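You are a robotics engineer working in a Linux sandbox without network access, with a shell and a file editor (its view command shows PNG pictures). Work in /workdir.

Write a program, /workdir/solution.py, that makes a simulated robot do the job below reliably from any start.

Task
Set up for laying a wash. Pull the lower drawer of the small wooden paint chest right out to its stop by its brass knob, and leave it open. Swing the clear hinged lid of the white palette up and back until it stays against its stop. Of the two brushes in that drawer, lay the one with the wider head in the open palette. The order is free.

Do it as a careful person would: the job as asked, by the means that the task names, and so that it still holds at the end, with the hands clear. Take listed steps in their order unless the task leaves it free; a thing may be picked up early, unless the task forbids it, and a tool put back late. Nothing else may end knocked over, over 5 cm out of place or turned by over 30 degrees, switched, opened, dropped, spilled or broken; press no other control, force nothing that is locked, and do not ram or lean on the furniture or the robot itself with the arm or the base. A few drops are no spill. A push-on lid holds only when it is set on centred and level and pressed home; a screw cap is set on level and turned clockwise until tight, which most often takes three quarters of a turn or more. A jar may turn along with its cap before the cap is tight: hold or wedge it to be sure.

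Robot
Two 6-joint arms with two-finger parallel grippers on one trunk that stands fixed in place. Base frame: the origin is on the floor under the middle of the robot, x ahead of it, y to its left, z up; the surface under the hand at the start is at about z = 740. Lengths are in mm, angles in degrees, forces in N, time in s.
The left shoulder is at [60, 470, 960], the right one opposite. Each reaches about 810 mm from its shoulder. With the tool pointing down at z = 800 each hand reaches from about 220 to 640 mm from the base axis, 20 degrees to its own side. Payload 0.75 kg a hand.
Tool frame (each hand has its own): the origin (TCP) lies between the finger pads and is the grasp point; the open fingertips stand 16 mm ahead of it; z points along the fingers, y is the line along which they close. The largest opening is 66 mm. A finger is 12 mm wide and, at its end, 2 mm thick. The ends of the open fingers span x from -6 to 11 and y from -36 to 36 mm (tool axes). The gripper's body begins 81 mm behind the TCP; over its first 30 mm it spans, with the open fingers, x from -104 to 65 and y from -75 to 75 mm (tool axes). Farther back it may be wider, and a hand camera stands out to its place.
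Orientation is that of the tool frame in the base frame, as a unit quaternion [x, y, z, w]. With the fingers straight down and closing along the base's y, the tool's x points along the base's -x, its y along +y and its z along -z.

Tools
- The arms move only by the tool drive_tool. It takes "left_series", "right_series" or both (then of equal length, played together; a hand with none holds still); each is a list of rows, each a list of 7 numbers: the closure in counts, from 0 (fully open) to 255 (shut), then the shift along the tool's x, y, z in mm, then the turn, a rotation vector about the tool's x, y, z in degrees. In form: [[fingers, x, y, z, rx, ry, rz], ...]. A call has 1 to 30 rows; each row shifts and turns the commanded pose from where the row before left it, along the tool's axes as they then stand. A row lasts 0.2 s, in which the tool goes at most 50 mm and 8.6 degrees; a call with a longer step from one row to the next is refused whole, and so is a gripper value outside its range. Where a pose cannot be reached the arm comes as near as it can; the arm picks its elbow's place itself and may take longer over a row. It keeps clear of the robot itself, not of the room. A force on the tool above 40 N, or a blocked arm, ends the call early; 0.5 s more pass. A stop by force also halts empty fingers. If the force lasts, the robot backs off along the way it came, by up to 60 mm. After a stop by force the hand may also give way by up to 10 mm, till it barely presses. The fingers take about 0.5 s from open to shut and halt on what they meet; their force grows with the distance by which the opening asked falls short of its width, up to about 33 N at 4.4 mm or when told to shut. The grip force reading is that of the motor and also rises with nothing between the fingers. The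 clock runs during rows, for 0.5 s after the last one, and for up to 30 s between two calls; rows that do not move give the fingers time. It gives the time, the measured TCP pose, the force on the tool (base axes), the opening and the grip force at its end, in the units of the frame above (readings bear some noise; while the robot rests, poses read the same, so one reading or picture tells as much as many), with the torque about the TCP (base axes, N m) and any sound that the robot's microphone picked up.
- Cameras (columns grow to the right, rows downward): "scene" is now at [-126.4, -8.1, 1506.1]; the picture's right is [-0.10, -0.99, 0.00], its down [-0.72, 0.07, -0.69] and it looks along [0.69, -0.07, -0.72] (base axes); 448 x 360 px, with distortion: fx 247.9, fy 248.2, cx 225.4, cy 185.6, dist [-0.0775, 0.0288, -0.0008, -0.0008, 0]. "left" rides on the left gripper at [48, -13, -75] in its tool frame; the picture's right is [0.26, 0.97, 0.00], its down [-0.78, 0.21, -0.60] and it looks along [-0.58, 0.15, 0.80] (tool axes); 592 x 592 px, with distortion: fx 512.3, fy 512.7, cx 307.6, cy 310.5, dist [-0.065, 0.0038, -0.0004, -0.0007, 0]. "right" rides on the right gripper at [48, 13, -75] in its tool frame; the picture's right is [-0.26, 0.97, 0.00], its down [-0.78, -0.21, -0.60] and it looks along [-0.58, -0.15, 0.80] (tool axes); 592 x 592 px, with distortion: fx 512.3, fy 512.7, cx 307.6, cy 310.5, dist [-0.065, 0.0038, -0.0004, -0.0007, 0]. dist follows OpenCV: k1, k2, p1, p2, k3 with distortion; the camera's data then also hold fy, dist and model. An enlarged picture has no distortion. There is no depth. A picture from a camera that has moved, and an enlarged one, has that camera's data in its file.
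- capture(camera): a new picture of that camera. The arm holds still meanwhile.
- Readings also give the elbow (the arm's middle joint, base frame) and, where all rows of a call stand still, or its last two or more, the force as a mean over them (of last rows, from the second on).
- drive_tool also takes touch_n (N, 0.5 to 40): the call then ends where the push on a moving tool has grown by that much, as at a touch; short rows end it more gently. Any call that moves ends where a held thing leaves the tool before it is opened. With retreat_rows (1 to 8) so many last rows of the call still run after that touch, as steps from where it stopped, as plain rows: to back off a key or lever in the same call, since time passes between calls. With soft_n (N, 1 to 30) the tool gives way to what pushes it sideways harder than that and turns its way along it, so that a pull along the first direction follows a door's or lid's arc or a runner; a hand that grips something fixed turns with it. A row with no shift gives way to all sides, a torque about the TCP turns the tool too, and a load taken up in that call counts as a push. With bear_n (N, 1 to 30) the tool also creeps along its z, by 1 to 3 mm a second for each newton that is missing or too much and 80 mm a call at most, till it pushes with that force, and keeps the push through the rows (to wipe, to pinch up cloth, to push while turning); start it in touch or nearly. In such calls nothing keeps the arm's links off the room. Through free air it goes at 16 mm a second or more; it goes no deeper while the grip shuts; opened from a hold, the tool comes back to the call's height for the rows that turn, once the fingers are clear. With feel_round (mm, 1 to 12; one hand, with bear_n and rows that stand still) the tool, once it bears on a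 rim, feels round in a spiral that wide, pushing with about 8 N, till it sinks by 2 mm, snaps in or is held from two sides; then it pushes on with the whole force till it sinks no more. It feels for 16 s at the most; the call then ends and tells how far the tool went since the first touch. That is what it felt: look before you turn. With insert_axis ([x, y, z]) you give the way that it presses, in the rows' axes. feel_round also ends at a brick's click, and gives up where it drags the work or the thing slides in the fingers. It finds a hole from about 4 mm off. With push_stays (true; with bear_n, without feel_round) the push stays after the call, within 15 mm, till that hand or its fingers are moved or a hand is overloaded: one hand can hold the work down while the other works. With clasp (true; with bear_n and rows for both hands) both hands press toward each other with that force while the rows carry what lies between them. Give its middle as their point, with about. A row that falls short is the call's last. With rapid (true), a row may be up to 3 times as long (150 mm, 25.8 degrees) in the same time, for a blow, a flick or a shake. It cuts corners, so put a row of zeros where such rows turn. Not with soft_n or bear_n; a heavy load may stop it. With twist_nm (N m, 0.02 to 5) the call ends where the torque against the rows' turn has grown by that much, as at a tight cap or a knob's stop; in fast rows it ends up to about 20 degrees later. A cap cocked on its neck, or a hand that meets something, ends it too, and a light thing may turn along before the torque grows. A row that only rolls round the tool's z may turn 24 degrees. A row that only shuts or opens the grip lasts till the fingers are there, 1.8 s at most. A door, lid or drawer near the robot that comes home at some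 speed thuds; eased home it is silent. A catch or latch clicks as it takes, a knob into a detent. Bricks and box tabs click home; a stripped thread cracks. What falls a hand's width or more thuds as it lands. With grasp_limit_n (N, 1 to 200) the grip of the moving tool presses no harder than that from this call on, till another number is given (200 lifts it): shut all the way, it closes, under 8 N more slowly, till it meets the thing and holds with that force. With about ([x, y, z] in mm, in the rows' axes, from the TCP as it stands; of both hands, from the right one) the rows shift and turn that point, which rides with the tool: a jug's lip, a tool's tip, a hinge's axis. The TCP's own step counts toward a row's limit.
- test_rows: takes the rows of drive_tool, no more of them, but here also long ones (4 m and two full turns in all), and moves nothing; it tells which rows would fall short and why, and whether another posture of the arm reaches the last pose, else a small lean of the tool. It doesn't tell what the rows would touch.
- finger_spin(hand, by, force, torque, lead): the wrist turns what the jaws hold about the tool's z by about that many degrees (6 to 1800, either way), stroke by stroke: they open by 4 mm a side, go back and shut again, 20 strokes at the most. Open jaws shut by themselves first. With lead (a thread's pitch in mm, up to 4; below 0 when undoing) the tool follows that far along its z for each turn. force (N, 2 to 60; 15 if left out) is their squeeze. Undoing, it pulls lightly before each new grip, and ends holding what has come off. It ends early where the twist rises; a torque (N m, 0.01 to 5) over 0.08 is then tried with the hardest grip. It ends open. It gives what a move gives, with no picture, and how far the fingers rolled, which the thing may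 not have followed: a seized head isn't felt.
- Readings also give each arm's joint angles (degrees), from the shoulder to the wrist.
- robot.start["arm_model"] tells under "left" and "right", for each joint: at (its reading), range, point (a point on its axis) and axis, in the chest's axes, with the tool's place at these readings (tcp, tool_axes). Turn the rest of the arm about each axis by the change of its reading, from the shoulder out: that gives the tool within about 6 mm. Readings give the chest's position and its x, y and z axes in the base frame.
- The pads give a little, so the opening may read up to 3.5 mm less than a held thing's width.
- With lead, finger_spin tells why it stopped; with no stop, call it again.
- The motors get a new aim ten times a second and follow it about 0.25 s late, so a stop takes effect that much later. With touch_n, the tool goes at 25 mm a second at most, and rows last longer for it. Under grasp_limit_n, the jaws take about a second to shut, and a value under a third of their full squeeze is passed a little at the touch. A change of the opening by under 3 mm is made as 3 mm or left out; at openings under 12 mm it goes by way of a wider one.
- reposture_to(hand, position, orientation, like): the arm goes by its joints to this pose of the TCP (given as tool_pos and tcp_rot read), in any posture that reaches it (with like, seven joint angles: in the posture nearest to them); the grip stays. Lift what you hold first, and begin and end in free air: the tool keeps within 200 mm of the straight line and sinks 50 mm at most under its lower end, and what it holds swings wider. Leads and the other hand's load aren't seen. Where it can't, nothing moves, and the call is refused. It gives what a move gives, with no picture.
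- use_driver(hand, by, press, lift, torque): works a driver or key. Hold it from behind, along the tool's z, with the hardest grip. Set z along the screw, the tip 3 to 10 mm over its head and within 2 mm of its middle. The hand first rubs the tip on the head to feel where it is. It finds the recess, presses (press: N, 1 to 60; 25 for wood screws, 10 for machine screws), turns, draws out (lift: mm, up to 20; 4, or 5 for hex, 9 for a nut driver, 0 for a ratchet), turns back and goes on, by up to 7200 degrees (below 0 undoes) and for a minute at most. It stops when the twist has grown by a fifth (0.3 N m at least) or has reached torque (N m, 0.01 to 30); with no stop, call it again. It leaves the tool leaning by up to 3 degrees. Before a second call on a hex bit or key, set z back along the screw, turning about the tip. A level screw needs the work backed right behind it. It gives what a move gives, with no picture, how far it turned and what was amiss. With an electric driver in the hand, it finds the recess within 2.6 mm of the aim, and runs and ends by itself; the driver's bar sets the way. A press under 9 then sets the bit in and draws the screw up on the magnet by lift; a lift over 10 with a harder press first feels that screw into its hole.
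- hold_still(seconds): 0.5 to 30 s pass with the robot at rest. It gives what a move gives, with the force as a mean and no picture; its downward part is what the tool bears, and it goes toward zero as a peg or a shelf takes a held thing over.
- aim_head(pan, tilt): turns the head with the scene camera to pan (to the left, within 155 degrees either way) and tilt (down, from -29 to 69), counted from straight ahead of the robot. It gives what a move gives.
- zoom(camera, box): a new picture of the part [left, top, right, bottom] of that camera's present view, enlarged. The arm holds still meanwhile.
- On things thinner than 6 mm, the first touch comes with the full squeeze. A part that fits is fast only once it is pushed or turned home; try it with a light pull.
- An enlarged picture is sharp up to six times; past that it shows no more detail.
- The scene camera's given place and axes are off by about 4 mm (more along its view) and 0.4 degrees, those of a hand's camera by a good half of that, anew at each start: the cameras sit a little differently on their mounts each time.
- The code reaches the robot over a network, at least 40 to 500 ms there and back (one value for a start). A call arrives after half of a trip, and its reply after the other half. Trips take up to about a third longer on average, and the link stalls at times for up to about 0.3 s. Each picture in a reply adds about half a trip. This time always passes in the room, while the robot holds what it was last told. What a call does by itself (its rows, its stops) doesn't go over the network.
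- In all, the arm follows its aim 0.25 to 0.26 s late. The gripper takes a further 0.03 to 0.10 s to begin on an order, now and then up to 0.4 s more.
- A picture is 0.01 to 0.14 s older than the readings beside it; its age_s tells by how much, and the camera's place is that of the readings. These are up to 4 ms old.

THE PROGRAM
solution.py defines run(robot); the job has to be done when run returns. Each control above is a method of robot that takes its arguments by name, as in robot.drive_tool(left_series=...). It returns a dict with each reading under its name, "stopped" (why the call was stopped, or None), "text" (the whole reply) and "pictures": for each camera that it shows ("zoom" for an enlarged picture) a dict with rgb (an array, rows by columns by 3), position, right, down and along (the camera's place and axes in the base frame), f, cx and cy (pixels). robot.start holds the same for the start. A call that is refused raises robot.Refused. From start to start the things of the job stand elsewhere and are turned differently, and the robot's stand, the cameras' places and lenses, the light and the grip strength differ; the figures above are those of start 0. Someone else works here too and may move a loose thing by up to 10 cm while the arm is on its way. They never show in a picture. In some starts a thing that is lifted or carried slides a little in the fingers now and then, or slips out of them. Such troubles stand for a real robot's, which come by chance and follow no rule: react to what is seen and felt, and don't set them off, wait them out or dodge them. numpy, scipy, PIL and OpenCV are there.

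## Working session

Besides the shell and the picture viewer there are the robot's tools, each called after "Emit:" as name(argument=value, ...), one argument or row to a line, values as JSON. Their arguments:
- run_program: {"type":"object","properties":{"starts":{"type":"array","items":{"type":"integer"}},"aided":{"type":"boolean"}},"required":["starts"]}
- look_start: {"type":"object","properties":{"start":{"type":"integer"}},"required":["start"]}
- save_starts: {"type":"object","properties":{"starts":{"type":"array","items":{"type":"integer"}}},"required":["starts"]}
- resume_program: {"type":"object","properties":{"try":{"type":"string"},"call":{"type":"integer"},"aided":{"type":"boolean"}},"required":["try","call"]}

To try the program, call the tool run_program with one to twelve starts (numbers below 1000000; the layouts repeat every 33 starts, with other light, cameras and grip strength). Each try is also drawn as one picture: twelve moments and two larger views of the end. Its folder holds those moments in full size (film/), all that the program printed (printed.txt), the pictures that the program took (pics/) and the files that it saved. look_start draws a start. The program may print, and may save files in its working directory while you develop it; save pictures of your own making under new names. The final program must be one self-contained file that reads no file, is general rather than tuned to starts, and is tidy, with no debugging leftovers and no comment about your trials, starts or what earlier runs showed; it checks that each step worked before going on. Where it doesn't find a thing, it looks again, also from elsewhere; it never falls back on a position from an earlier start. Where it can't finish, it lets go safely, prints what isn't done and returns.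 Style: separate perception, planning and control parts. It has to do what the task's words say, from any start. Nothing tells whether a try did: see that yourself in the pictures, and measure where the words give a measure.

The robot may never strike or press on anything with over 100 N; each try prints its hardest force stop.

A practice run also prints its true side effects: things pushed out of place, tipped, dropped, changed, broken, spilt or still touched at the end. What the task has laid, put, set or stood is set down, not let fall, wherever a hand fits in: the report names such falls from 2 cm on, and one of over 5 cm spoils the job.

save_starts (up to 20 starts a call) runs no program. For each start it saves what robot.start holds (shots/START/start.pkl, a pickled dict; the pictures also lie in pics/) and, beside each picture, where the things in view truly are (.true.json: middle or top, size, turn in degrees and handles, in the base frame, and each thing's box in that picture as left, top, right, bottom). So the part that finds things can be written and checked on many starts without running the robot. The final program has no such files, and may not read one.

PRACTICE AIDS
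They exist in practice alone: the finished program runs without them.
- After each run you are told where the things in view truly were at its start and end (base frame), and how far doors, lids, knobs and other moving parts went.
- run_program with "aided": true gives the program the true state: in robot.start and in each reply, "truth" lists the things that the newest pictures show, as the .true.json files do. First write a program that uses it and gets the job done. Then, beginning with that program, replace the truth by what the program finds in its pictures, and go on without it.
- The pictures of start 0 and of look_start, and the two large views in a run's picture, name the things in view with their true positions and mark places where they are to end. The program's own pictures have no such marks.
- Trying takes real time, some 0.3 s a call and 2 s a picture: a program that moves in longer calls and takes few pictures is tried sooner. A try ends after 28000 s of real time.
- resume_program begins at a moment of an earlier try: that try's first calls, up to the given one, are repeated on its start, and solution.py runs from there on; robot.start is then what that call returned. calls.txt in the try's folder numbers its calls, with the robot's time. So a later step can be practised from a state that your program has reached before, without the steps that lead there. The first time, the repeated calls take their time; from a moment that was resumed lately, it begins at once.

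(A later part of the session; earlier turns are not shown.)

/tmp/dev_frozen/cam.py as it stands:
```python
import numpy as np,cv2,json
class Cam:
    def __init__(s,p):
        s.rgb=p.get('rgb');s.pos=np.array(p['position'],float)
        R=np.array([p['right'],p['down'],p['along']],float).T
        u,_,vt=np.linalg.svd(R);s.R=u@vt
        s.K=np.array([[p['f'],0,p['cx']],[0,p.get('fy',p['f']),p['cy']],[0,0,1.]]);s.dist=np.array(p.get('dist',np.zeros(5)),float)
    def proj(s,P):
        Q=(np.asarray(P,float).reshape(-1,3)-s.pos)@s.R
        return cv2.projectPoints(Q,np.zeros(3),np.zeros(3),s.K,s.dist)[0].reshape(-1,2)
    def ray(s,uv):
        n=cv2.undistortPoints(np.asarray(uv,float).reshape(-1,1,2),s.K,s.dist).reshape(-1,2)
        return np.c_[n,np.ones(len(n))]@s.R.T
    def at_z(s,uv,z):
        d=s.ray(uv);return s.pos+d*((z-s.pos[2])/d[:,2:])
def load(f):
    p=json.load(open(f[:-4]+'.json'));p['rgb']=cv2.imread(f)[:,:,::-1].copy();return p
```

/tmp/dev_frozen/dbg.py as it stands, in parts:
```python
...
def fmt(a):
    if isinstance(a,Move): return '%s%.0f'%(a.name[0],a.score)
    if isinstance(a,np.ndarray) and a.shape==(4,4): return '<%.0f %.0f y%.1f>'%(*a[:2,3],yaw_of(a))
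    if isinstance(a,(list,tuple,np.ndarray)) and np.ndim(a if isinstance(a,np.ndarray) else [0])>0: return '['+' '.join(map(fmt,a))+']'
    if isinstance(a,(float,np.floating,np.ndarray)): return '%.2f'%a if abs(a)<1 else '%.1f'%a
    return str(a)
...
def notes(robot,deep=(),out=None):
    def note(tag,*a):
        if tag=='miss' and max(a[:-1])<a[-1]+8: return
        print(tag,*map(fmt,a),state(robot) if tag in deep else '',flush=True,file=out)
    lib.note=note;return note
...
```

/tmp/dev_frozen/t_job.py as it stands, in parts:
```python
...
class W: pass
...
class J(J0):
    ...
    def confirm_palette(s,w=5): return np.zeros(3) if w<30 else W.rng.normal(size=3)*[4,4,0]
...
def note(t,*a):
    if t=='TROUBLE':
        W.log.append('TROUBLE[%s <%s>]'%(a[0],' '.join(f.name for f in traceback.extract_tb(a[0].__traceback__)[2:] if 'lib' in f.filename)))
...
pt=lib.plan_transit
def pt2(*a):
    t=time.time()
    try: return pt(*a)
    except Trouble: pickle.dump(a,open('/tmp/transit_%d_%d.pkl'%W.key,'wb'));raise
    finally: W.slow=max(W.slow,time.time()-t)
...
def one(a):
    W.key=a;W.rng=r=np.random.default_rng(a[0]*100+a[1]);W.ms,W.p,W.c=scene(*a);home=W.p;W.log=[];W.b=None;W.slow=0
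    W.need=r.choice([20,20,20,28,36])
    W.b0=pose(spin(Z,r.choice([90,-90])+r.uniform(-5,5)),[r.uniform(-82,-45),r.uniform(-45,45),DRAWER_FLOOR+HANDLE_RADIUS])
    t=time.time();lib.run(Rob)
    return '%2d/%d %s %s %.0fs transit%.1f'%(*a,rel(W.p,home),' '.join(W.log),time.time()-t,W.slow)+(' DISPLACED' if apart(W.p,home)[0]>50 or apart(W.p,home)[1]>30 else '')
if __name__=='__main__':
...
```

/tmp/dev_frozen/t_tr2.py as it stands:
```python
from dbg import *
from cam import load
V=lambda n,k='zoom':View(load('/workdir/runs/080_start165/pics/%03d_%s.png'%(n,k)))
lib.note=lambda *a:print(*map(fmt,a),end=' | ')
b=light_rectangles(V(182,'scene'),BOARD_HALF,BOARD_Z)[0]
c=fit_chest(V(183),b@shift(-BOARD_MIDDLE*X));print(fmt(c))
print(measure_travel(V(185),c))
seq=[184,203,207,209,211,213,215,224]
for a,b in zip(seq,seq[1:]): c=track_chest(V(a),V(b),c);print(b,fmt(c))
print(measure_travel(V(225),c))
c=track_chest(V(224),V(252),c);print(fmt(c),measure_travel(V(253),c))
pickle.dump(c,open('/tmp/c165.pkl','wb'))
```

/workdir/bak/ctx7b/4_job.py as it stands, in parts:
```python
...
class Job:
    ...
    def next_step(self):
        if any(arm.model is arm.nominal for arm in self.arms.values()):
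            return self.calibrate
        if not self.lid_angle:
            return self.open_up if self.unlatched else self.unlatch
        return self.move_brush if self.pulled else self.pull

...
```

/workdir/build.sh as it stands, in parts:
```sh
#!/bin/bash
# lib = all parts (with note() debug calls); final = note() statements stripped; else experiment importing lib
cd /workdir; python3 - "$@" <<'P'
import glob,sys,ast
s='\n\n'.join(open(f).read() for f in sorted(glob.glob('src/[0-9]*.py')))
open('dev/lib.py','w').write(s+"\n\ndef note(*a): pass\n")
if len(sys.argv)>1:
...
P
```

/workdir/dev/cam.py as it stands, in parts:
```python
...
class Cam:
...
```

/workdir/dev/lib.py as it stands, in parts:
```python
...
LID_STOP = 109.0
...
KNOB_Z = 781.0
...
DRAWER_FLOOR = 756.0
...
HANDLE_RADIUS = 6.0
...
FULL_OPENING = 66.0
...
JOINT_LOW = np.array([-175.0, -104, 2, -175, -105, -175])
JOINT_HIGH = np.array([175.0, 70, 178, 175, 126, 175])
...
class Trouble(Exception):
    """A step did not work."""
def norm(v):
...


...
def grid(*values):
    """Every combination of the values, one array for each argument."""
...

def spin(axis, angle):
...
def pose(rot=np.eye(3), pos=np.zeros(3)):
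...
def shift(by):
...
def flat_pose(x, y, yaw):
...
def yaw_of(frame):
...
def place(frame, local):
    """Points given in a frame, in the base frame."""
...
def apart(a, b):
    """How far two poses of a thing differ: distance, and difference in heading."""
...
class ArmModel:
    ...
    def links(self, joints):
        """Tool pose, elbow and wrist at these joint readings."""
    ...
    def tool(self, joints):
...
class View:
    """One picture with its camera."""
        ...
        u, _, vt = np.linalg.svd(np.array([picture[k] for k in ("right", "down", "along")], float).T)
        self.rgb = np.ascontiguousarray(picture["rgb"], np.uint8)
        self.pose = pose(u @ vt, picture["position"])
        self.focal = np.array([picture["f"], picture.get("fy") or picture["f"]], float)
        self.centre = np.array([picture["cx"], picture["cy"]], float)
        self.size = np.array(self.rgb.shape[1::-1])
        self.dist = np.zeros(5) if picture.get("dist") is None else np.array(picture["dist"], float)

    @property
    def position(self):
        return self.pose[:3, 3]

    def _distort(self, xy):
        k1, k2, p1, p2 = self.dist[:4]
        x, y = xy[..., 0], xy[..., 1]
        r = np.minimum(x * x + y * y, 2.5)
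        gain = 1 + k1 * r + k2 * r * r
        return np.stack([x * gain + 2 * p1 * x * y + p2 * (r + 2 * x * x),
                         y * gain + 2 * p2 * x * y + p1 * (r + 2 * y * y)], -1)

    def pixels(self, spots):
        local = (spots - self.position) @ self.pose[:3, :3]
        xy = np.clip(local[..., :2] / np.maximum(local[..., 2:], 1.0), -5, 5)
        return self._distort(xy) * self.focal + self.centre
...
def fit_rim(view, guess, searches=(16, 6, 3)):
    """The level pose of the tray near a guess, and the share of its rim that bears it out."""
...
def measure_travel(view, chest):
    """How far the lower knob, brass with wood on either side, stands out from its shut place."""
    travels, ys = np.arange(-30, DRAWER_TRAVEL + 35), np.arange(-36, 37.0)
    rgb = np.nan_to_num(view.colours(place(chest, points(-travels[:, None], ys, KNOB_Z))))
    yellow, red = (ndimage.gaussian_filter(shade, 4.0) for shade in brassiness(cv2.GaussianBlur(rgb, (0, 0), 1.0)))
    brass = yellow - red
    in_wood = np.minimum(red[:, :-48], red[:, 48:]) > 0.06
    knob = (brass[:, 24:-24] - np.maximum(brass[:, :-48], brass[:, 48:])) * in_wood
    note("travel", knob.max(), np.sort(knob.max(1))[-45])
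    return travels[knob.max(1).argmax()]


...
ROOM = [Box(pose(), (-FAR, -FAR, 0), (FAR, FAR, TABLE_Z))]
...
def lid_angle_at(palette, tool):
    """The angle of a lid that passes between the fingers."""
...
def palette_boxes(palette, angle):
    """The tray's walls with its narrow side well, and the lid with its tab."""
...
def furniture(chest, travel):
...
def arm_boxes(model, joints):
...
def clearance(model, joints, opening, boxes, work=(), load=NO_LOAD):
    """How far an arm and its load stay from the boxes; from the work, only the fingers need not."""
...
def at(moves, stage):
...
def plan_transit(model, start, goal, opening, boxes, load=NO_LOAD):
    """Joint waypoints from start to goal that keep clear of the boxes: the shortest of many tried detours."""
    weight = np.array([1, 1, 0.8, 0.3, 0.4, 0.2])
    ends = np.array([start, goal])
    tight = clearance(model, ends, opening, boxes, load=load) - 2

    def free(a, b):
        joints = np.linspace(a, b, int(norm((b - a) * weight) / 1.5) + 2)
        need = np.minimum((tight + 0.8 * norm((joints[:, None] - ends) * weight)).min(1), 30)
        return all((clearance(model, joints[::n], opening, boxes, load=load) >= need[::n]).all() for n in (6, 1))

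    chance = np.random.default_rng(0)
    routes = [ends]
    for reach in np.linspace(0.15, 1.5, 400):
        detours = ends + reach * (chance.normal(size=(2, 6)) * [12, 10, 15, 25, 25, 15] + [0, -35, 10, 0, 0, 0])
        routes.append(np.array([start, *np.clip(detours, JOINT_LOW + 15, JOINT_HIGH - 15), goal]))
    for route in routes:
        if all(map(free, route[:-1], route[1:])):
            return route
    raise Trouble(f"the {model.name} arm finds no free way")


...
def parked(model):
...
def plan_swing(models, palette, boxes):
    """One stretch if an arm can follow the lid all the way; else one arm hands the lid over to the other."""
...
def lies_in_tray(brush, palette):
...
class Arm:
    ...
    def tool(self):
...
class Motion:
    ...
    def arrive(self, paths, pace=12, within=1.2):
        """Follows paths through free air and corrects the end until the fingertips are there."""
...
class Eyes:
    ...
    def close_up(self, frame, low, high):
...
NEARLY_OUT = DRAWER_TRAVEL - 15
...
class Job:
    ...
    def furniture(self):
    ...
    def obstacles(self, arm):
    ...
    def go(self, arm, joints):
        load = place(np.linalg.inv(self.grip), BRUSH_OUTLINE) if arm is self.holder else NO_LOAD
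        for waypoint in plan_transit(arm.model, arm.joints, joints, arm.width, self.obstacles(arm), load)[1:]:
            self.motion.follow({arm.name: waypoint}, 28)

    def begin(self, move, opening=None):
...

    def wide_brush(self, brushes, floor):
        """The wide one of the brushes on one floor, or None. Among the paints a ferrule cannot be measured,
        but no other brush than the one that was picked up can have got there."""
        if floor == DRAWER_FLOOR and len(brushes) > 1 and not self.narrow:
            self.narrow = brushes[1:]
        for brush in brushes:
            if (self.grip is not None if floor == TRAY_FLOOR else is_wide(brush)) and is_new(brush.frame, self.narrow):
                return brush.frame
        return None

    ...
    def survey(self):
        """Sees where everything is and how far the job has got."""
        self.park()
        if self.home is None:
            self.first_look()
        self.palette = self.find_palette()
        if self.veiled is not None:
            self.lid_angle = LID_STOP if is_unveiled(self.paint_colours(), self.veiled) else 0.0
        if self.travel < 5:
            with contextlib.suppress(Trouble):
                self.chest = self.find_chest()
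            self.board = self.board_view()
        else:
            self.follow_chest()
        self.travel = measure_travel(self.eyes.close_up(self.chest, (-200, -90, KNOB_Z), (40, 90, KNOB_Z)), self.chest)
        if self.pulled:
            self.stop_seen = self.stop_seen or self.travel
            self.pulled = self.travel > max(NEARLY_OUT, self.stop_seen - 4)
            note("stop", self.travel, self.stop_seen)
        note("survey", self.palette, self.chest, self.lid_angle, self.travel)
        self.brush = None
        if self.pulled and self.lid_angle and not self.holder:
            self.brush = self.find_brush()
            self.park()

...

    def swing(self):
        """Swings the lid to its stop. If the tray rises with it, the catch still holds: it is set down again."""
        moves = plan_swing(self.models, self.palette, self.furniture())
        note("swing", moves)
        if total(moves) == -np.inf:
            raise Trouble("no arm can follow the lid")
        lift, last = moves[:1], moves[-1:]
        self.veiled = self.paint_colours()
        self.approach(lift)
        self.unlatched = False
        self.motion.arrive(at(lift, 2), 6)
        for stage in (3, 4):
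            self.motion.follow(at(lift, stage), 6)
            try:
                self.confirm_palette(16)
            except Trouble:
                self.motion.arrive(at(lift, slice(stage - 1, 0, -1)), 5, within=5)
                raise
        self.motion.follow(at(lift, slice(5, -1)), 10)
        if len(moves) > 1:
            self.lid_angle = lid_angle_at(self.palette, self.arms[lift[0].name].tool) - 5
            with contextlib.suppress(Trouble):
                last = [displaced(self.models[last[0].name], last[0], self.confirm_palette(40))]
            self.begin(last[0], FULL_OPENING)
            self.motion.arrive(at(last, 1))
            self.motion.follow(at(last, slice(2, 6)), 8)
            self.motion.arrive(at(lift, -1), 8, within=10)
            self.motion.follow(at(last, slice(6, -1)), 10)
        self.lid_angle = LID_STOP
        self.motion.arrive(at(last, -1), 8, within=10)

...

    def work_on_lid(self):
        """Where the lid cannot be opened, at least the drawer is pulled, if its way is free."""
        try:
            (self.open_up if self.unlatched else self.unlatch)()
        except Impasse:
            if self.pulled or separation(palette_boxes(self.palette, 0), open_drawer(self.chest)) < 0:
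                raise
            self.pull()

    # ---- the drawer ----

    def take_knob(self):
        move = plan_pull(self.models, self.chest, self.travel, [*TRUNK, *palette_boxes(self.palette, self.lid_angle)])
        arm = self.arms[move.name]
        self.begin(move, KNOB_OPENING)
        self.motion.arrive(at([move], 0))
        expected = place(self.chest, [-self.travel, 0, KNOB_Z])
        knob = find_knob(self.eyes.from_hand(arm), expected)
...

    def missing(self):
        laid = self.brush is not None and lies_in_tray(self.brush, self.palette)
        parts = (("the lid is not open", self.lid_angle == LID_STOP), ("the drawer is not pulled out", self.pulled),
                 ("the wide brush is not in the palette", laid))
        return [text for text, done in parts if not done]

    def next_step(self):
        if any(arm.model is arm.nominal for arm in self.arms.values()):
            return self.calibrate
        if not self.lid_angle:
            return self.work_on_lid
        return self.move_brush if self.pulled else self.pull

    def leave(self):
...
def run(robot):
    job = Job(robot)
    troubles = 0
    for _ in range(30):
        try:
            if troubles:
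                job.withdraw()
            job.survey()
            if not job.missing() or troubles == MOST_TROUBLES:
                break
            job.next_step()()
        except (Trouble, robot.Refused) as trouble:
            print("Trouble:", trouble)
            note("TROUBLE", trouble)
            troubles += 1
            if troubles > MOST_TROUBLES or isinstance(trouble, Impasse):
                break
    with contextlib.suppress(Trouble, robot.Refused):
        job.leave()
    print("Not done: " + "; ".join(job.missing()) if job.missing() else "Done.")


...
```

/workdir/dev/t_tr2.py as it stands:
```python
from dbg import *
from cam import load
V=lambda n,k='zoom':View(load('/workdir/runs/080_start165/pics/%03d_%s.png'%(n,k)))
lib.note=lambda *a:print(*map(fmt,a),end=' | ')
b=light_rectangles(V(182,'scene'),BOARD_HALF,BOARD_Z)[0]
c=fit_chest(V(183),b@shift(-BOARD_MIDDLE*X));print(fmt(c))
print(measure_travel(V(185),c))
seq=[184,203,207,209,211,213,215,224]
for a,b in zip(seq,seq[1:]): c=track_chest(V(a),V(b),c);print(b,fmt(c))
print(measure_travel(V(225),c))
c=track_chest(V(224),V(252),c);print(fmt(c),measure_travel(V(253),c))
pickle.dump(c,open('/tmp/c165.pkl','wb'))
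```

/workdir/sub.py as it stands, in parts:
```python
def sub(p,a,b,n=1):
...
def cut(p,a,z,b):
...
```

```bash
cd /workdir/dev && grep "^survey\|^swing\|^shove" ../runs/081_start166/notes.txt; cat > t_sw2.py <<'P'
from dbg import *
from cam import load
import glob
f=sorted(glob.glob('/workdir/runs/081_start166/job*.pkl'),key=lambda s:int(s.split('job')[1][:-4]))[4]
d,ms=pickle.load(open(f,'rb'))
p=fit_rim(View(load('/workdir/runs/080_start166/pics/174_zoom.png')),d['palette'])[0];print(fmt(p),fmt(d['palette']))
B=furniture(d['chest'],0);r=np.random.default_rng(0)
for k in range(10):
    q=shift([*r.normal(size=2)*2,0])@p@flat_pose(0,0,r.normal()*.7) if k else p
    mv=plan_swing(ms,q,B);print(fmt(mv),end=' ')
    if len(mv)>1:
        a,b=mv;ang=lid_angle_at(q,ms[a.name].tool(a.joints[-2]))-5
        bx=[*ROOM,*B,*palette_boxes(q,ang),*arm_boxes(ms[a.name],a.joints[-2])]
        args=(ms[b.name],parked(ms[b.name]),b.joints[0],66,bx)
        print(ang,b.joints[0],parked(ms[b.name]),clearance(ms[b.name],b.joints[0],66,bx),end=' ')
        try: print(len(plan_transit(*args)),end='')
        except Trouble as e: print(e,end='');pickle.dump(args,open('/tmp/transit_166_%d.pkl'%k,'wb'))
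    print()
P
python3 t_sw2.py; cat /tmp/job1.txt | cut -c1-260 | grep -v "^.\{20\}[a-z ]*Done\. [0-9]*s transit[0-9.]*$"; wc -l /tmp/job1.txt
```

```text
survey <413 99 y-55.7> <614 -304 y4.3> 0 -1.0 #15 
survey <413 99 y-55.7> <614 -304 y4.3> 0 -2.0 #53 
survey <413 99 y-55.7> <614 -304 y4.3> 0 -2.0 #84 
survey <411 101 y-56.1> <615 -304 y4.3> 0 0.00 #116 
shove <429 103 y-57.7> [r24 l23] 
survey <428 106 y-57.7> <614 -304 y4.3> 0 -2.0 #143 
survey <428 106 y-57.7> <612 -304 y4.3> 0 155.0 #180 
swing [r15 l34] 
survey <428 106 y-57.6> <612 -304 y4.3> 109.0 155.0 #227 
survey <428 105 y-57.6> <612 -304 y4.3> 109.0 154.0 #260 
<412 104 y-66.4> <428 106 y-57.7>
[r27 l16] 56.0473633216649 [ 92.9  50.2  76.2 -75.  114.8  96.6] [-34.1 -10.3  97.5  -1.5  96.5 -31.4] 6.128768809249976 4
[r27 l16] 56.0473633216649 [ 92.7  50.7  75.  -75.  115.2  96. ] [-34.1 -10.3  97.5  -1.5  96.5 -31.4] 7.521488611847957 4
[r27 l16] 56.047363321664925 [ 92.7  50.6  75.2 -75.1 115.   96.1] [-34.1 -10.3  97.5  -1.5  96.5 -31.4] 6.979984748840394 4
[r27 l16] 56.04736332166491 [ 92.7  49.3  78.1 -75.1 114.   97.5] [-34.1 -10.3  97.5  -1.5  96.5 -31.4] 7.510513163021301 the left arm finds no free way
[r27 l15] 56.04736332166486 [ 93.1  50.4  75.6 -74.9 115.1  96.4] [-34.1 -10.3  97.5  -1.5  96.5 -31.4] 3.670842875405583 4
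[l-inf] 
[r27 l15] 56.04736332166486 [ 93.1  50.1  76.3 -75.  114.8  96.7] [-34.1 -10.3  97.5  -1.5  96.5 -31.4] 4.109471970410397 4
[r27 l16] 56.0473633216649 [ 92.8  49.7  77.2 -74.9 114.5  97.1] [-34.1 -10.3  97.5  -1.5  96.5 -31.4] 6.725881163307861 4
[r27 l16] 56.04736332166489 [ 92.5  50.6  75.2 -75.3 114.8  96. ] [-34.1 -10.3  97.5  -1.5  96.5 -31.4] 9.485118024193156 4
[r27 l16] 56.04736332166491 [ 92.8  49.5  77.5 -75.1 114.1  97.2] [-34.1 -10.3  97.5  -1.5  96.5 -31.4] 6.6410363758147355 4
10/1 (   5   14  17) pry pry shove pry swing pull TROUBLE[no hand can get at the brush <pick plan_pick>] TROUBLE[no hand can get at the brush <pick plan_pick>] Not done: the wide brush is not in the palette 10s transit0.1
10/4 (   3   20   3) pry pry shove swing pull TROUBLE[no hand can get at the brush <pick plan_pick>] TROUBLE[no hand can get at the brush <pick plan_pick>] Not done: the wide brush is not in the palette 7s transit0.0
121 /tmp/job1.txt
```

```bash
cd /workdir; cat /tmp/job1.txt | cut -c1-260 | grep -v "^.\{20\}[a-z ]*Done\. [0-9]*s transit[0-9.]*$"; wc -l /tmp/job1.txt; awk '{print $NF}' /tmp/job1.txt | sort | uniq -c; python3 - <<'P'
import glob,re,numpy as np
for f in sorted(glob.glob('runs/*/notes.txt')):
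    L=open(f).read().splitlines();last=None;ev=[]
    for l in L:
        m=re.match(r'survey <(-?\d+) (-?\d+) y(\S+)>',l)
        if m:
            p=np.array(m.groups(),float)
            if last is None: home=p
            elif np.hypot(*(p-last)[:2])>30 and not any(e=='shove' and 'TROUBLE' not in ev for e in ev): print(f,last,p,[e for e in ev if e in('shove','pry','swing','TROUBLE','knob','lay','cal')],'END',[x for x in L if x.startswith('survey')][-1][:28])
            last=p;ev=[]
        else: ev.append(l.split(' ')[0])
P
```

```text
10/1 (   5   14  17) pry pry shove pry swing pull TROUBLE[no hand can get at the brush <pick plan_pick>] TROUBLE[no hand can get at the brush <pick plan_pick>] Not done: the wide brush is not in the palette 10s transit0.1
10/4 (   3   20   3) pry pry shove swing pull TROUBLE[no hand can get at the brush <pick plan_pick>] TROUBLE[no hand can get at the brush <pick plan_pick>] Not done: the wide brush is not in the palette 7s transit0.0
135 /tmp/job1.txt
     23 transit0.0
     51 transit0.1
     18 transit0.2
     15 transit0.3
     17 transit0.4
      7 transit0.5
      1 transit0.6
      2 transit0.7
      1 transit0.9
runs/044_start4/notes.txt [ 349.    25.  -161.1] [ 373.   -37.  -161.8] ['swing'] END survey <366 19 y-153.2> <645
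runs/046_start3/notes.txt [ 398.   197.  -124.3] [365.  220.   55.7] ['TROUBLE'] END survey <365 220 y55.7> <627 
runs/048_start21/notes.txt [374.  -28.   12.3] [350.  -53.   12.6] ['shove', 'TROUBLE'] END survey <371 1 y-0.1> <626 -2
runs/048_start23/notes.txt [414.    7.  -10.8] [364.  -50.  -12.5] ['shove', 'TROUBLE'] END survey <369 24 y-2.3> <622 -
runs/048_start23/notes.txt [406.   25.    3.5] [369.   24.   -2.3] [] END survey <369 24 y-2.3> <622 -
runs/048_start26/notes.txt [390.  -33.  -89.8] [421.   14.  -89.1] ['shove', 'TROUBLE'] END survey <420 17 y-68.2> <668 
runs/050_start23/notes.txt [414.    7.  -10.9] [346.  -53.  -10.4] ['shove', 'TROUBLE'] END survey <376 12 y-8.9> <621 -
runs/053_start41/notes.txt [ 460.   -10.  -173.7] [ 403.   -36.  -174.5] ['pry', 'TROUBLE'] END survey <360 119 y-157.9> <62
runs/064_start106/notes.txt [400.  186.   89.3] [407.  131.   91.1] ['shove', 'TROUBLE'] END survey <394 168 y111.1> <656
runs/070_start113/notes.txt [427.   97.   25.3] [444.  124.   34.5] ['lay', 'TROUBLE'] END survey <443 124 y34.5> <615 
runs/070_start116/notes.txt [370.   53.  -93.3] [460.   70.  -92.2] ['shove', 'TROUBLE'] END survey <400 56 y-79.8> <658 
runs/070_start119/notes.txt [448.  178.   -1.9] [454.  90. -10.] ['shove', 'TROUBLE'] END survey <453 149 y21.1> <719 
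runs/071_start127/notes.txt [410.  170.  174.6] [451.  228.  174.5] ['shove', 'TROUBLE'] END survey <423 191 y-172.6> <67
runs/075_start149/notes.txt [411.   38.  -79.1] [376.   34.  -93.7] [] END survey <376 34 y-93.7> <678 
runs/075_start156/notes.txt [ 404.   146.  -106.6] [434. 145. -92.] [] END survey <404 149 y-106.1> <67
runs/075_start156/notes.txt [434. 145. -92.] [ 404.   149.  -106.1] [] END survey <404 149 y-106.1> <67
runs/075_start158/notes.txt [391.  -33.  -89.8] [425.  -34.  -75.2] [] END survey <391 -31 y-89.1> <674
runs/075_start158/notes.txt [425.  -34.  -75.2] [391.  -31.  -89.1] [] END survey <391 -31 y-89.1> <674
runs/076_start149/notes.txt [382.   36.  -93.6] [416.  36. -80.] [] END survey <384 35 y-95.1> <678 
runs/076_start149/notes.txt [416.  36. -80.] [384.   35.  -95.1] [] END survey <384 35 y-95.1> <678 
runs/076_start156/notes.txt [ 404.   146.  -106.6] [434.  148.  -91.6] [] END survey <404 146 y-106.4> <67
runs/076_start156/notes.txt [434.  148.  -91.6] [ 404.   146.  -106.4] [] END survey <404 146 y-106.4> <67
runs/077_start115/notes.txt [ 406.    38.  -109.6] [437.   36.  -95.7] [] END survey <407 37 y-109.6> <676
runs/077_start115/notes.txt [437.   36.  -95.7] [ 407.    37.  -109.6] [] END survey <407 37 y-109.6> <676
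runs/077_start123/notes.txt [ 417.   149.  -106.5] [447.  148.  -91.9] [] END survey <414 150 y-105.9> <68
runs/077_start123/notes.txt [447.  148.  -91.9] [ 414.   150.  -105.9] [] END survey <414 150 y-105.9> <68
runs/077_start139/notes.txt [407.  181.   89.8] [415.  123.   90.4] ['TROUBLE'] END survey <406 179 y89.4> <680 
runs/077_start139/notes.txt [415.  123.   90.4] [406.  179.   89.4] [] END survey <406 179 y89.4> <680 
runs/077_start156/notes.txt [ 404.   146.  -106.6] [434.  147.  -92.1] [] END survey <403 145 y-106.0> <67
runs/077_start156/notes.txt [434.  147.  -92.1] [ 403.  145. -106.] [] END survey <403 145 y-106.0> <67
runs/077_start158/notes.txt [391.  -33.  -89.8] [426.  -31.  -75.9] [] END survey <389 -32 y-88.6> <674
runs/077_start158/notes.txt [426.  -31.  -75.9] [389.  -32.  -88.6] [] END survey <389 -32 y-88.6> <674
runs/078_start139/notes.txt [407.  181.   89.8] [437.  176.  104.2] [] END survey <411 174 y90.7> <679 
runs/078_start156/notes.txt [ 404.   146.  -106.7] [434.  147.  -91.8] [] END survey <403 147 y-105.9> <67
runs/078_start156/notes.txt [434.  147.  -91.8] [ 403.   147.  -105.9] [] END survey <403 147 y-105.9> <67
runs/079_start116/notes.txt [370.   53.  -93.3] [402.   62.  -78.6] ['TROUBLE'] END survey <371 58 y-93.2> <660 
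runs/079_start116/notes.txt [402.   62.  -78.6] [371.   58.  -93.2] [] END survey <371 58 y-93.2> <660 
runs/079_start123/notes.txt [ 417.   149.  -106.5] [448.  151.  -91.8] [] END survey <414 151 y-105.5> <68
runs/079_start123/notes.txt [448.  151.  -91.8] [ 414.   151.  -105.5] [] END survey <414 151 y-105.5> <68
runs/079_start125/notes.txt [384. -39. -90.] [441.  -30.  -88.8] ['TROUBLE'] END survey <387 -35 y-90.7> <666
runs/079_start125/notes.txt [441.  -30.  -88.8] [387.  -35.  -90.7] [] END survey <387 -35 y-90.7> <666
runs/079_start139/notes.txt [432.  174.  102.6] [437.   88.  103.7] ['TROUBLE'] END survey <437 88 y103.7> <679 
runs/079_start149/notes.txt [382.   36.  -93.6] [412.   41.  -79.3] [] END survey <384 43 y-94.0> <677 
runs/079_start156/notes.txt [ 404.   146.  -106.7] [434.  147.  -91.8] [] END survey <403 145 y-105.7> <67
runs/079_start156/notes.txt [434.  147.  -91.8] [ 403.   145.  -105.7] [] END survey <403 145 y-105.7> <67
```

```bash
cd /workdir && python3 - <<'P'
from sub import *
sub(V,'''    """How far the lower knob, brass with wood on either side, stands out from its shut place."""''',
'''    """How far the lower knob, brass with wood on either side, stands out from its shut place; or None."""''')
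sub(V,'''red[:, 48:]) > 0.06
''','''red[:, 48:]) > min(red.min() + 0.045, 0.06)
''')
sub(V,'''    return travels[knob.max(1).argmax()]
''','''    return travels[knob.max(1).argmax()] if knob.max() > 0.1 else None
''')
sub(J,'''        self.travel = measure_travel(self.eyes.close_up(self.chest, (-200, -90, KNOB_Z), (40, 90, KNOB_Z)), self.chest)
        if self.pulled:
            self.stop_seen = self.stop_seen or self.travel
            self.pulled = self.travel > max(NEARLY_OUT, self.stop_seen - 4)
            note("stop", self.travel, self.stop_seen)
        note("survey", self.palette, self.chest, self.lid_angle, self.travel)
        self.brush = None
        if self.pulled and self.lid_angle and not self.holder:
''','''        self.follow_drawer()
        note("survey", self.palette, self.chest, self.lid_angle, self.travel)
        self.brush = None
        if self.travel > NEARLY_OUT and self.lid_angle and not self.holder:
''')
sub(J,'''    def wide_brush(self''','''    def follow_drawer(self):
        """A drawer whose knob does not show through the open lid is taken to stand as it was last seen or felt."""
        travel = measure_travel(self.eyes.close_up(self.chest, (-200, -90, KNOB_Z), (40, 90, KNOB_Z)), self.chest)
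        if travel is not None:
            self.travel = travel
            if self.pulled:
                self.stop_seen = self.stop_seen or travel
                self.pulled = travel > max(NEARLY_OUT, self.stop_seen - 4)
                note("stop", self.travel, self.stop_seen)

    def wide_brush(self''')
sub(J,'''    def missing(self):
        laid = self.brush is not None and lies_in_tray(self.brush, self.palette)
        parts = (("the lid is not open", self.lid_angle == LID_STOP), ("the drawer is not pulled out", self.pulled),
                 ("the wide brush is not in the palette", laid))
''','''    @property
    def laid(self):
        return self.brush is not None and lies_in_tray(self.brush, self.palette)

    def missing(self):
        parts = (("the lid is not open", self.lid_angle == LID_STOP), ("the drawer is not at its stop", self.pulled),
                 ("the wide brush is not in the palette", self.laid))
''')
sub(J,'''        return self.move_brush if self.pulled else self.pull
''','''        return self.move_brush if self.holder or (self.travel > NEARLY_OUT and not self.laid) else self.pull
''')
sub(J,'''    def swing(self):
        """Swings the lid to its stop. If the tray rises with it, the catch still holds: it is set down again."""
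''','''    @contextlib.contextmanager
    def else_lower_lid(self, lift, stage):
        """On a trouble, the hand that bears the lid goes back the way it came."""
        try:
            yield
        except Trouble:
            self.lid_angle = 0
            self.motion.arrive(at(lift, slice(stage - 1, 0, -1)), 5, within=5)
            raise

    def swing(self):
        """Swings the lid to its stop. If the tray rises with it, the catch still holds."""
''')
sub(J,'''            try:
                self.confirm_palette(16)
            except Trouble:
                self.motion.arrive(at(lift, slice(stage - 1, 0, -1)), 5, within=5)
                raise
''','''            with self.else_lower_lid(lift, stage):
                self.confirm_palette(16)
''')
sub(J,'''            self.begin(last[0], FULL_OPENING)
            self.motion.arrive(at(last, 1))
''','''            with self.else_lower_lid(lift, -2):
                self.begin(last[0], FULL_OPENING)
                self.motion.arrive(at(last, 1))
''')
sub(P,'''    for reach in np.linspace(0.15, 1.5, 400):''','''    for reach in np.tile(np.linspace(0.15, 1.5, 400), 6):''')
P
cat /tmp/job1.txt | cut -c1-260 | grep -v "^.\{20\}[a-z ]*Done\. [0-9]*s transit[0-9.]*$"; wc -l /tmp/job1.txt; pgrep -f t_job.py; for f in runs/0[5-7]*/notes.txt; do python3 - $f <<'P'
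import sys,re,numpy as np
f=sys.argv[1];c=None
for l in open(f):
    m=re.match(r'survey <[^>]*> <(-?\d+) (-?\d+) y(\S+)>',l)
    if m:c=np.array(m.groups(),float)
    m=re.match(r'brush 756.0 \[<(-?\d+) (-?\d+) y(\S+)> (\S+)\]',l)
    if m and float(m.group(4))>18:
        b=np.array(m.groups(),float);z=complex(*(b[:2]-c[:2]))*np.exp(-1j*np.radians(c[2]));s=int(f.split('start')[1].split('/')[0]);print('L%02d %.0f %.0f %.0f'%(s%33,z.real,z.imag,b[2]-c[2]));break
P
done | sort | tr '\n' ';'
```

```text
10/1 (   5   14  17) pry pry shove pry swing pull TROUBLE[no hand can get at the brush <pick plan_pick>] TROUBLE[no hand can get at the brush <pick plan_pick>] Not done: the wide brush is not in the palette 10s transit0.1
10/4 (   3   20   3) pry pry shove swing pull TROUBLE[no hand can get at the brush <pick plan_pick>] TROUBLE[no hand can get at the brush <pick plan_pick>] Not done: the wide brush is not in the palette 7s transit0.0
31/3 (   6    1   1) pry swing pull TROUBLE[no hand can get at the brush <pick plan_pick>] TROUBLE[no hand can get at the brush <pick plan_pick>] Not done: the wide brush is not in the palette 2s transit0.0
152 /tmp/job1.txt
19720
19734
19735
L00 -54 82 -89;L00 -54 82 -89;L01 -61 29 -89;L01 -64 28 -90;L01 -64 31 -90;L02 -64 28 -89;L03 -63 28 -89;L03 -64 28 -90;L03 -65 30 -89;L04 -64 29 -90;L04 -66 28 -89;L05 -65 29 -89;L07 -60 28 -90;L09 -62 26 -91;L09 -64 26 -89;L10 -62 27 -90;L11 -62 27 -89;L11 -62 29 -89;L12 -64 28 -90;L13 -64 31 -90;L14 -63 27 -88;L14 -64 29 -90;L14 -64 29 -90;L15 -62 29 -89;L16 -63 30 -89;L17 -61 27 -89;L17 -64 29 -90;L18 -63 30 -89;L19 -60 28 -90;L20 -63 30 -88;L20 -64 30 -89;L21 -62 28 -90;L22 -66 28 -90;L23 -64 29 -90;L24 -66 26 -91;L25 -64 28 -90;L26 -63 30 -89;L27 -63 29 -89;L28 -63 31 -89;L29 -62 29 -89;L30 -52 28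 -90;L30 -65 30 -89;L31 -63 28 -91;L32 -65 29 -89;Traceback (most recent call last):
  File "<stdin>", line 8, in <module>
TypeError: 'NoneType' object is not subscriptable
```

```bash
cd /workdir && sleep 45; ./build.sh && cd dev && python3 - <<'P'
import re
s=open('t_job.py').read()
s=s.replace("W.b0=pose(spin(Z,r.choice([90,-90])+r.uniform(-5,5)),[r.uniform(-82,-45),r.uniform(-45,45),DRAWER_FLOOR+HANDLE_RADIUS])",
"""W.b0=pose(spin(Z,r.choice([90,-90])+r.uniform(-5,5)),[r.uniform(-82,-45),r.uniform(-45,45),DRAWER_FLOOR+HANDLE_RADIUS])
    if not os.environ.get('WIDE'): W.b0=pose(spin(Z,-90+r.uniform(-5,5)),[r.uniform(-70,-50),r.choice([29,r.uniform(-30,95)]),DRAWER_FLOOR+HANDLE_RADIUS])
    W.log.append('b%.0f,%.0f,%.0f'%(*W.b0[:2,3],yaw_of(W.b0)))""")
open('t_job.py','w').write(s)
P
export OMP_NUM_THREADS=1 OPENBLAS_NUM_THREADS=1; WIDE=1 K=5 python3 t_job.py 10 31 | cut -c1-120; python3 t_tr2.py | tail -1;  python3 - <<'P'
from dbg import *
import glob,time
for f in glob.glob('/tmp/transit_*.pkl'):
    t=time.time();print(f,len(plan_transit(*pickle.load(open(f,'rb')))),time.time()-t)
P
```

```text
10/0 (  -8   13   6) b-65,-27,-89 pry shove swing pull Done. 6s transit0.1
10/1 (   5   14  17) b-75,32,-95 pry pry shove pry swing pull TROUBLE[no hand can get at the brush <pick plan_pick>] TRO
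10/2 ( -19    5  11) b-54,-10,89 pry pry shove swing pull Done. 7s transit0.1
10/3 ( -14   12   0) b-64,14,88 pry shove swing pull Done. 5s transit0.1
10/4 (   3   20   3) b-77,-11,86 pry pry shove swing pull TROUBLE[no hand can get at the brush <pick plan_pick>] TROUBLE
31/0 (   5   10   1) b-59,36,-91 pry pry swing pull over Done. 18s transit0.5
31/1 (   2   -2   2) b-71,-44,-92 pry swing pull over Done. 19s transit0.5
31/2 ( -32   -6   4) b-62,-24,-87 pry pry shove pry shove swing pull over Done. 31s transit1.3
31/3 (   6    1   1) b-82,-21,92 pry swing pull TROUBLE[no hand can get at the brush <pick plan_pick>] TROUBLE[no hand c
31/4 (  -8    2  -0) b-51,15,94 pry swing pull over Done. 21s transit0.2
travel 0.19 0.00 | <720 -296 y4.3> 153.0
/tmp/transit_166_3.pkl 4 14.911930084228516
```

```bash
cd /workdir && python3 - <<'P'
from sub import *
cut(P,'''    routes = [ends]
''','''    raise Trouble(f"the {model.name} arm finds no free way")''','''    exits = [[], []]
    for reach in np.tile(np.linspace(0.15, 1.5, 400), 4):
        if free([start, *exits[0]][-1], [goal, *exits[1]][-1]):
            return [*exits[0], *exits[1], goal]
        detours = ends + reach * (chance.normal(size=(2, 6)) * [12, 10, 15, 25, 25, 15] + [0, -35, 10, 0, 0, 0])
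        exits = [[detour] if free(end, detour) else known
                 for end, detour, known in zip(ends, np.clip(detours, JOINT_LOW + 15, JOINT_HIGH - 15), exits)]
''')
sub(P,'''"""Joint waypoints from start to goal that keep clear of the boxes: the shortest of many tried detours."""''','''"""Joint waypoints to a goal that keep clear of the boxes, by way of ever wider detours if need be."""''')
sub(J,"self.obstacles(arm), load)[1:]:","self.obstacles(arm), load):")
P
./build.sh; cd dev; export OMP_NUM_THREADS=1 OPENBLAS_NUM_THREADS=1; sed -i 's/try: print(len(plan_transit(\*args)),end=..)/try: t=time.time();print(len(plan_transit(*args)),round(time.time()-t,1),end="")/; s/^import glob/import glob,time/; s/range(10)/range(16)/' t_sw2.py; python3 t_sw2.py | awk '{print $1,$2,$(NF-2),$(NF-1),$NF}'
```

```text
<412 104 <428 106 y-57.7>
[r27 l16] 6.128768809249976 3 4.6
[r27 l16] 7.521488611847957 3 4.5
[r27 l16] 6.979984748840394 3 4.5
[r27 l16] 7.510513163021301 3 8.9
[r27 l15] 3.670842875405583 3 4.6awk: cmd. line:1: (FILENAME=- FNR=7) fatal: attempt to access field -1
```

```bash
cd /workdir/dev; export OMP_NUM_THREADS=1 OPENBLAS_NUM_THREADS=1; python3 - <<'P'
from dbg import *
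m,s,g,o,B=pickle.load(open('/tmp/transit_166_3.pkl','rb'))
print([(i,round(float(clearance(m,g,o,[b])))) for i,b in enumerate(B) if clearance(m,g,o,[b])<60]);print(m.tool(g))
for j in range(6):
    print(j,[round(float(clearance(m,g+np.eye(6)[j]*d,o,B))) for d in (-30,-15,-8,-4,4,8,15)])
r=np.random.default_rng(0);w=np.array([1, 1, 0.8, 0.3, 0.4, 0.2]);t=clearance(m,g,o,B)-2
for reach in (.15,.3,.6,1,1.5):
    ok=0
    for k in range(100):
        d=np.clip(g+reach*(r.normal(size=6)*[12,10,15,25,25,15]+[0,-35,10,0,0,0]),JOINT_LOW+15,JOINT_HIGH-15)
        q=np.linspace(g,d,int(norm((d-g)*w)/1.5)+2)
        ok+=(clearance(m,q,o,B)>=np.minimum(t+.8*norm((q-g)*w),30)).all()
    print(reach,ok)
P
```

```text
[(1, 23), (2, 8), (19, 48), (21, 51)]
[[ -0.2  -0.3   0.9 203.5]
 [  0.5   0.8   0.4  42.9]
 [ -0.8   0.6   0.  927.2]
 [  0.    0.    0.    1. ]]
0 [-42, -13, 5, 18, -28, -63, -122]
1 [10, 8, 8, 7, -11, -32, -48]
2 [4, 5, 6, 7, 8, -6, -28]
3 [8, 8, 8, 8, 8, 8, 1]
4 [-11, 7, 8, 8, 8, 8, 8]
5 [8, 8, 8, 8, 8, 8, 8]
0.15 42
0.3 25
0.6 3
1 1
1.5 1
```

```bash
cd /workdir && python3 - <<'P'
from sub import *
cut(P,'''    chance = np.random.default_rng(0)
''','''    raise Trouble(f"the {model.name} arm finds no free way")''','''    def shortened(route):
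        while len(route) > 1:
            route = route[next(i for i in range(len(route) - 1, 0, -1) if i == 1 or free(route[0], route[i])):]
            yield route[0]

    if free(start, goal):
        return [goal]
    chance = np.random.default_rng(0)
    outward, inward = [[start]], [[goal]]
    for reach, tree in itertools.product(np.tile(np.linspace(0.15, 1.0, 150), 8), (outward, inward)):
        stem = tree[chance.integers(len(tree))][:chance.integers(1, 4)]
        step = reach * (chance.normal(size=6) * [12, 10, 15, 25, 25, 15] + [0, -25, 8, 0, 0, 0])
        twig = np.clip(stem[-1] + step, JOINT_LOW + 15, JOINT_HIGH - 15)
        if free(stem[-1], twig):
            tree.append([*stem, twig])
            if free(outward[-1][-1], inward[-1][-1]):
                return list(shortened(outward[-1] + inward[-1][::-1]))
''')
sub(P,'''"""Joint waypoints to a goal that keep clear of the boxes, by way of ever wider detours if need be."""''','''"""Joint waypoints to a goal that keep clear of the boxes. Detours grow from both ends until two of them meet."""''')
P
./build.sh; cd dev; export OMP_NUM_THREADS=1 OPENBLAS_NUM_THREADS=1; python3 t_sw2.py | awk 'NF>3{print $1,$2,$(NF-2),$(NF-1),$NF}'
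```

```text
<412 104 <428 106 y-57.7>
[r27 l16] 6.128768809249976 2 1.1
[r27 l16] 7.521488611847957 2 1.1
[r27 l16] 6.979984748840394 2 1.1
[r27 l16] 7.510513163021301 2 1.1
[r27 l15] 3.670842875405583 2 1.1
[r27 l15] 4.109471970410397 2 1.1
[r27 l16] 6.725881163307861 2 1.1
[r27 l16] 9.485118024193156 2 1.1
[r27 l16] 6.6410363758147355 2 1.1
[r27 l16] 4.6749962416671735 2 1.1
[r27 l15] 3.8295297874843754 2 1.1
[r27 l16] 7.840773190956327 2 1.1
[r27 l16] 6.221491535008937 2 1.1
[r27 l16] 11.852280347326797 4 4.9
[r27 l16] 9.288869513083142 2 1.0
```

```bash
cd /workdir/dev; export OMP_NUM_THREADS=1 OPENBLAS_NUM_THREADS=1; python3 - <<'P'
s=open('t_job.py').read()
s=s.replace("    try: return pt(*a)\n","""    try:
        r=pt(*a)
        if len(r)>1 and os.environ.get('DUMP'): pickle.dump(a,open('/tmp/tr/%d_%d_%d.pkl'%(*W.key,time.time()*1000),'wb'))
        return r
""")
open('t_job.py','w').write(s)
P
mkdir -p /tmp/tr; DUMP=1 K=2 K0=5 timeout 570 python3 t_job.py > /tmp/job2.txt 2>&1; cut -c1-260 /tmp/job2.txt | grep -v "^.\{20\}[-a-z0-9, ]*Done\. [0-9]*s transit[0-9.]*$"; wc -l /tmp/job2.txt; ls /tmp/tr | wc -l
```

```text
53 /tmp/job2.txt
273
```

```bash
cd /workdir/dev; export OMP_NUM_THREADS=1 OPENBLAS_NUM_THREADS=1; cat > t_cmp.py <<'P'
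from dbg import *
import glob,time,importlib.util
sp=importlib.util.spec_from_file_location('old','/tmp/dev_frozen/lib.py');old=importlib.util.module_from_spec(sp);sp.loader.exec_module(old)
R=[[],[]]
for f in glob.glob('/tmp/tr/*.pkl'):
    a=pickle.load(open(f,'rb'))
    for k,fn in enumerate((lambda:old.plan_transit(*a),lambda:[a[1],*plan_transit(*a)])):
        t=time.time()
        try:r=np.array(fn())
        except Exception as e: print(k,f,e);continue
        t=time.time()-t
        q=np.vstack([np.linspace(x,y,15) for x,y in zip(r,r[1:])]);T,e,w=a[0].links(q);p=T[:,:3,3]
        R[k].append([t,len(r),p[:,2].max(),p[:,0].min(),p[:,0].max(),abs(p[:,1]).max(),e[:,0].min(),q[:,1].min(),norm(np.diff(p,axis=0)).sum(),abs(q[:,4]).min()])
print('t n zmax xmin xmax ymax elbowx lean length wrist')
for r in R: print(np.percentile(r,[0,5,50,95,100],axis=0))
a=pickle.load(open('/tmp/transit_166_3.pkl','rb'));d=np.random.default_rng
for s in range(1,13):
    np.random.default_rng=lambda _:d(s);t=time.time()
    try: print(len(plan_transit(*a)),round(time.time()-t,1),end='; ')
    except Trouble: print('FAIL',end='; ')
P
python3 t_cmp.py
```

```text
t n zmax xmin xmax ymax elbowx lean length wrist
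[[   0.     4.   885.4  129.7  308.3   80.1  -92.   -40.3  266.1    0. ]
 [   0.     4.   903.1  212.7  414.4  181.1   13.2  -21.7  435.8    0.4]
 [   0.     4.  1094.   297.4  565.3  640.4   36.7  -17.   696.2    3.3]
 [   0.3    4.  1145.1  406.9  680.5  670.6  208.    35.1 1120.5   65.3]
 [   0.8    4.  1212.1  455.8  747.5  742.3  290.4   44.3 1246.3   92. ]]
[[   0.     3.   877.4  125.   308.3   80.1  -90.6  -39.9  207.9    0. ]
 [   0.     3.   883.1  216.1  415.8  190.5   12.7  -21.1  394.     0.4]
 [   0.1    3.  1080.   300.   562.3  640.    56.1  -12.6  659.2    3.1]
 [   0.2    4.  1118.7  394.9  683.3  674.5  204.6   36.5 1081.7   67. ]
 [   0.5    5.  1204.1  464.5  740.   753.2  279.2   46.  1250.7   94.2]]
3 5.8; 2 2.7; 4 5.4; 3 4.7; 4 2.6; 3 2.9; 3 6.8; 3 1.5; 3 2.1; 4 3.5; 3 2.8; 3 9.6; 
```

```bash
cd /workdir && python3 - <<'P'
from sub import *
cut(J,'''    def work_on_lid(self):''','''    # ---- the drawer ----''','')
sub(J,'''            return self.work_on_lid
''','''            return self.open_up if self.unlatched else self.unlatch
''')
sub(J,'''    def next_step(self):''','''    def report(self):
        amiss = self.missing()
        if self.home is not None and np.greater(apart(self.palette, self.home), (50, 30)).any():
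            amiss.append("the palette is not back in its place")
        return "Not done: " + "; ".join(amiss) if amiss else "Done."

    def next_step(self):''')
sub(J,'''    print("Not done: " + "; ".join(job.missing()) if job.missing() else "Done.")''','''    print(job.report())''')
P
./build.sh; cd dev; export OMP_NUM_THREADS=1 OPENBLAS_NUM_THREADS=1; K=1 K0=7 python3 t_job.py 0 6 8 29 30 31 32 | cut -c1-330; cat > t_tr4.py <<'P'
# new measure_travel against the old on saved surveys
from dbg import *
from cam import load
import glob,json,importlib.util,os
sp=importlib.util.spec_from_file_location('old','/tmp/dev_frozen/lib.py');old=importlib.util.module_from_spec(sp);sp.loader.exec_module(old)
ev=[];oe=[];lib.note=lambda t,a,b:ev.append((a,b));old.note=lambda t,a,b:oe.append(a);n=0;E=[]
for d in sorted(glob.glob('/workdir/runs/07[01]_*')+glob.glob('/workdir/runs/064_*')):
    f=max(glob.glob(d+'/job*.pkl'),key=lambda s:int(s.split('job')[1][:-4]));c=pickle.load(open(f,'rb'))[0]['chest'];k=0
    for p in sorted(glob.glob(d+'/pics/*_zoom.png')):
        j=json.load(open(p[:-3]+'json'));j['rgb']=np.zeros((360,448,3));v=View(j)
        uv=v.pixels(place(c,grid((-200,40),(-90,90),[KNOB_Z]).T))
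        if abs((uv.min(0)+uv.max(0))/2-[224,180]).max()<25 and .85<(np.ptp(uv,axis=0)/[448,360]).max()<1.15 and k<12:
            v=View(load(p));a,b=measure_travel(v,c),old.measure_travel(v,c);n+=1;k+=1;E.append(ev[-1])
            if a!=b: print(p,a,b,ev[-1],oe[-1])
np.set_printoptions(precision=2);print(n,np.percentile(E,[0,5,50,95,100],axis=0))
P
python3 t_tr4.py
```

```text
 0/7 ( -38   17 -17) b-53,29,-92 pry pry shove pry shove pull swing Done. 12s transit0.4
 6/7 (   0    0   0) b-63,29,-92 TROUBLE[the palette has no room to stand open beside the open drawer within 5 cm of its place <plan_open_place>] Not done: the lid is not open; the drawer is not at its stop; the wide brush is not in the palette 1s transit0.3
 8/7 (   0    0   0) b-50,64,-90 TROUBLE[the palette has no room to stand open beside the open drawer within 5 cm of its place <plan_open_place>] Not done: the lid is not open; the drawer is not at its stop; the wide brush is not in the palette 1s transit0.1
29/7 (  -1   -4   1) b-54,29,-89 pry pull swing over Done. 30s transit0.3
30/7 (   7    6  17) b-56,29,-91 shove pry pry shove pry shove swing pull Done. 15s transit0.1
31/7 (   3   -4   4) b-53,29,-87 pry pry swing pull over Done. 16s transit0.1
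32/7 ( -10   17  21) b-56,29,-85 shove pry shove swing pull over Done. 31s transit0.4Traceback (most recent call last):
  File "/workdir/dev/t_tr4.py", line 15, in <module>
    np.set_printoptions(precision=2);print(n,np.percentile(E,[0,5,50,95,100],axis=0))
                                             ~~~~~~~~~~~~~^^^^^^^^^^^^^^^^^^^^^^^^^^
    return _quantile_unchecked(
        a, q, axis, out, overwrite_input, method, keepdims, weights)
    return _ureduce(a,
                    func=_quantile_ureduce_func,
    ...<5 lines>...
                    overwrite_input=overwrite_input,
                    method=method)
    r = func(a, **kwargs)
    result = _quantile(arr,
                       quantiles=q,
    ...<2 lines>...
                       out=out,
                       weights=wgt)
    slices_having_nans = np.isnan(arr[-1, ...])
                                  ~~~^^^^^^^^^
IndexError: index -1 is out of bounds for axis 0 with size 0
```

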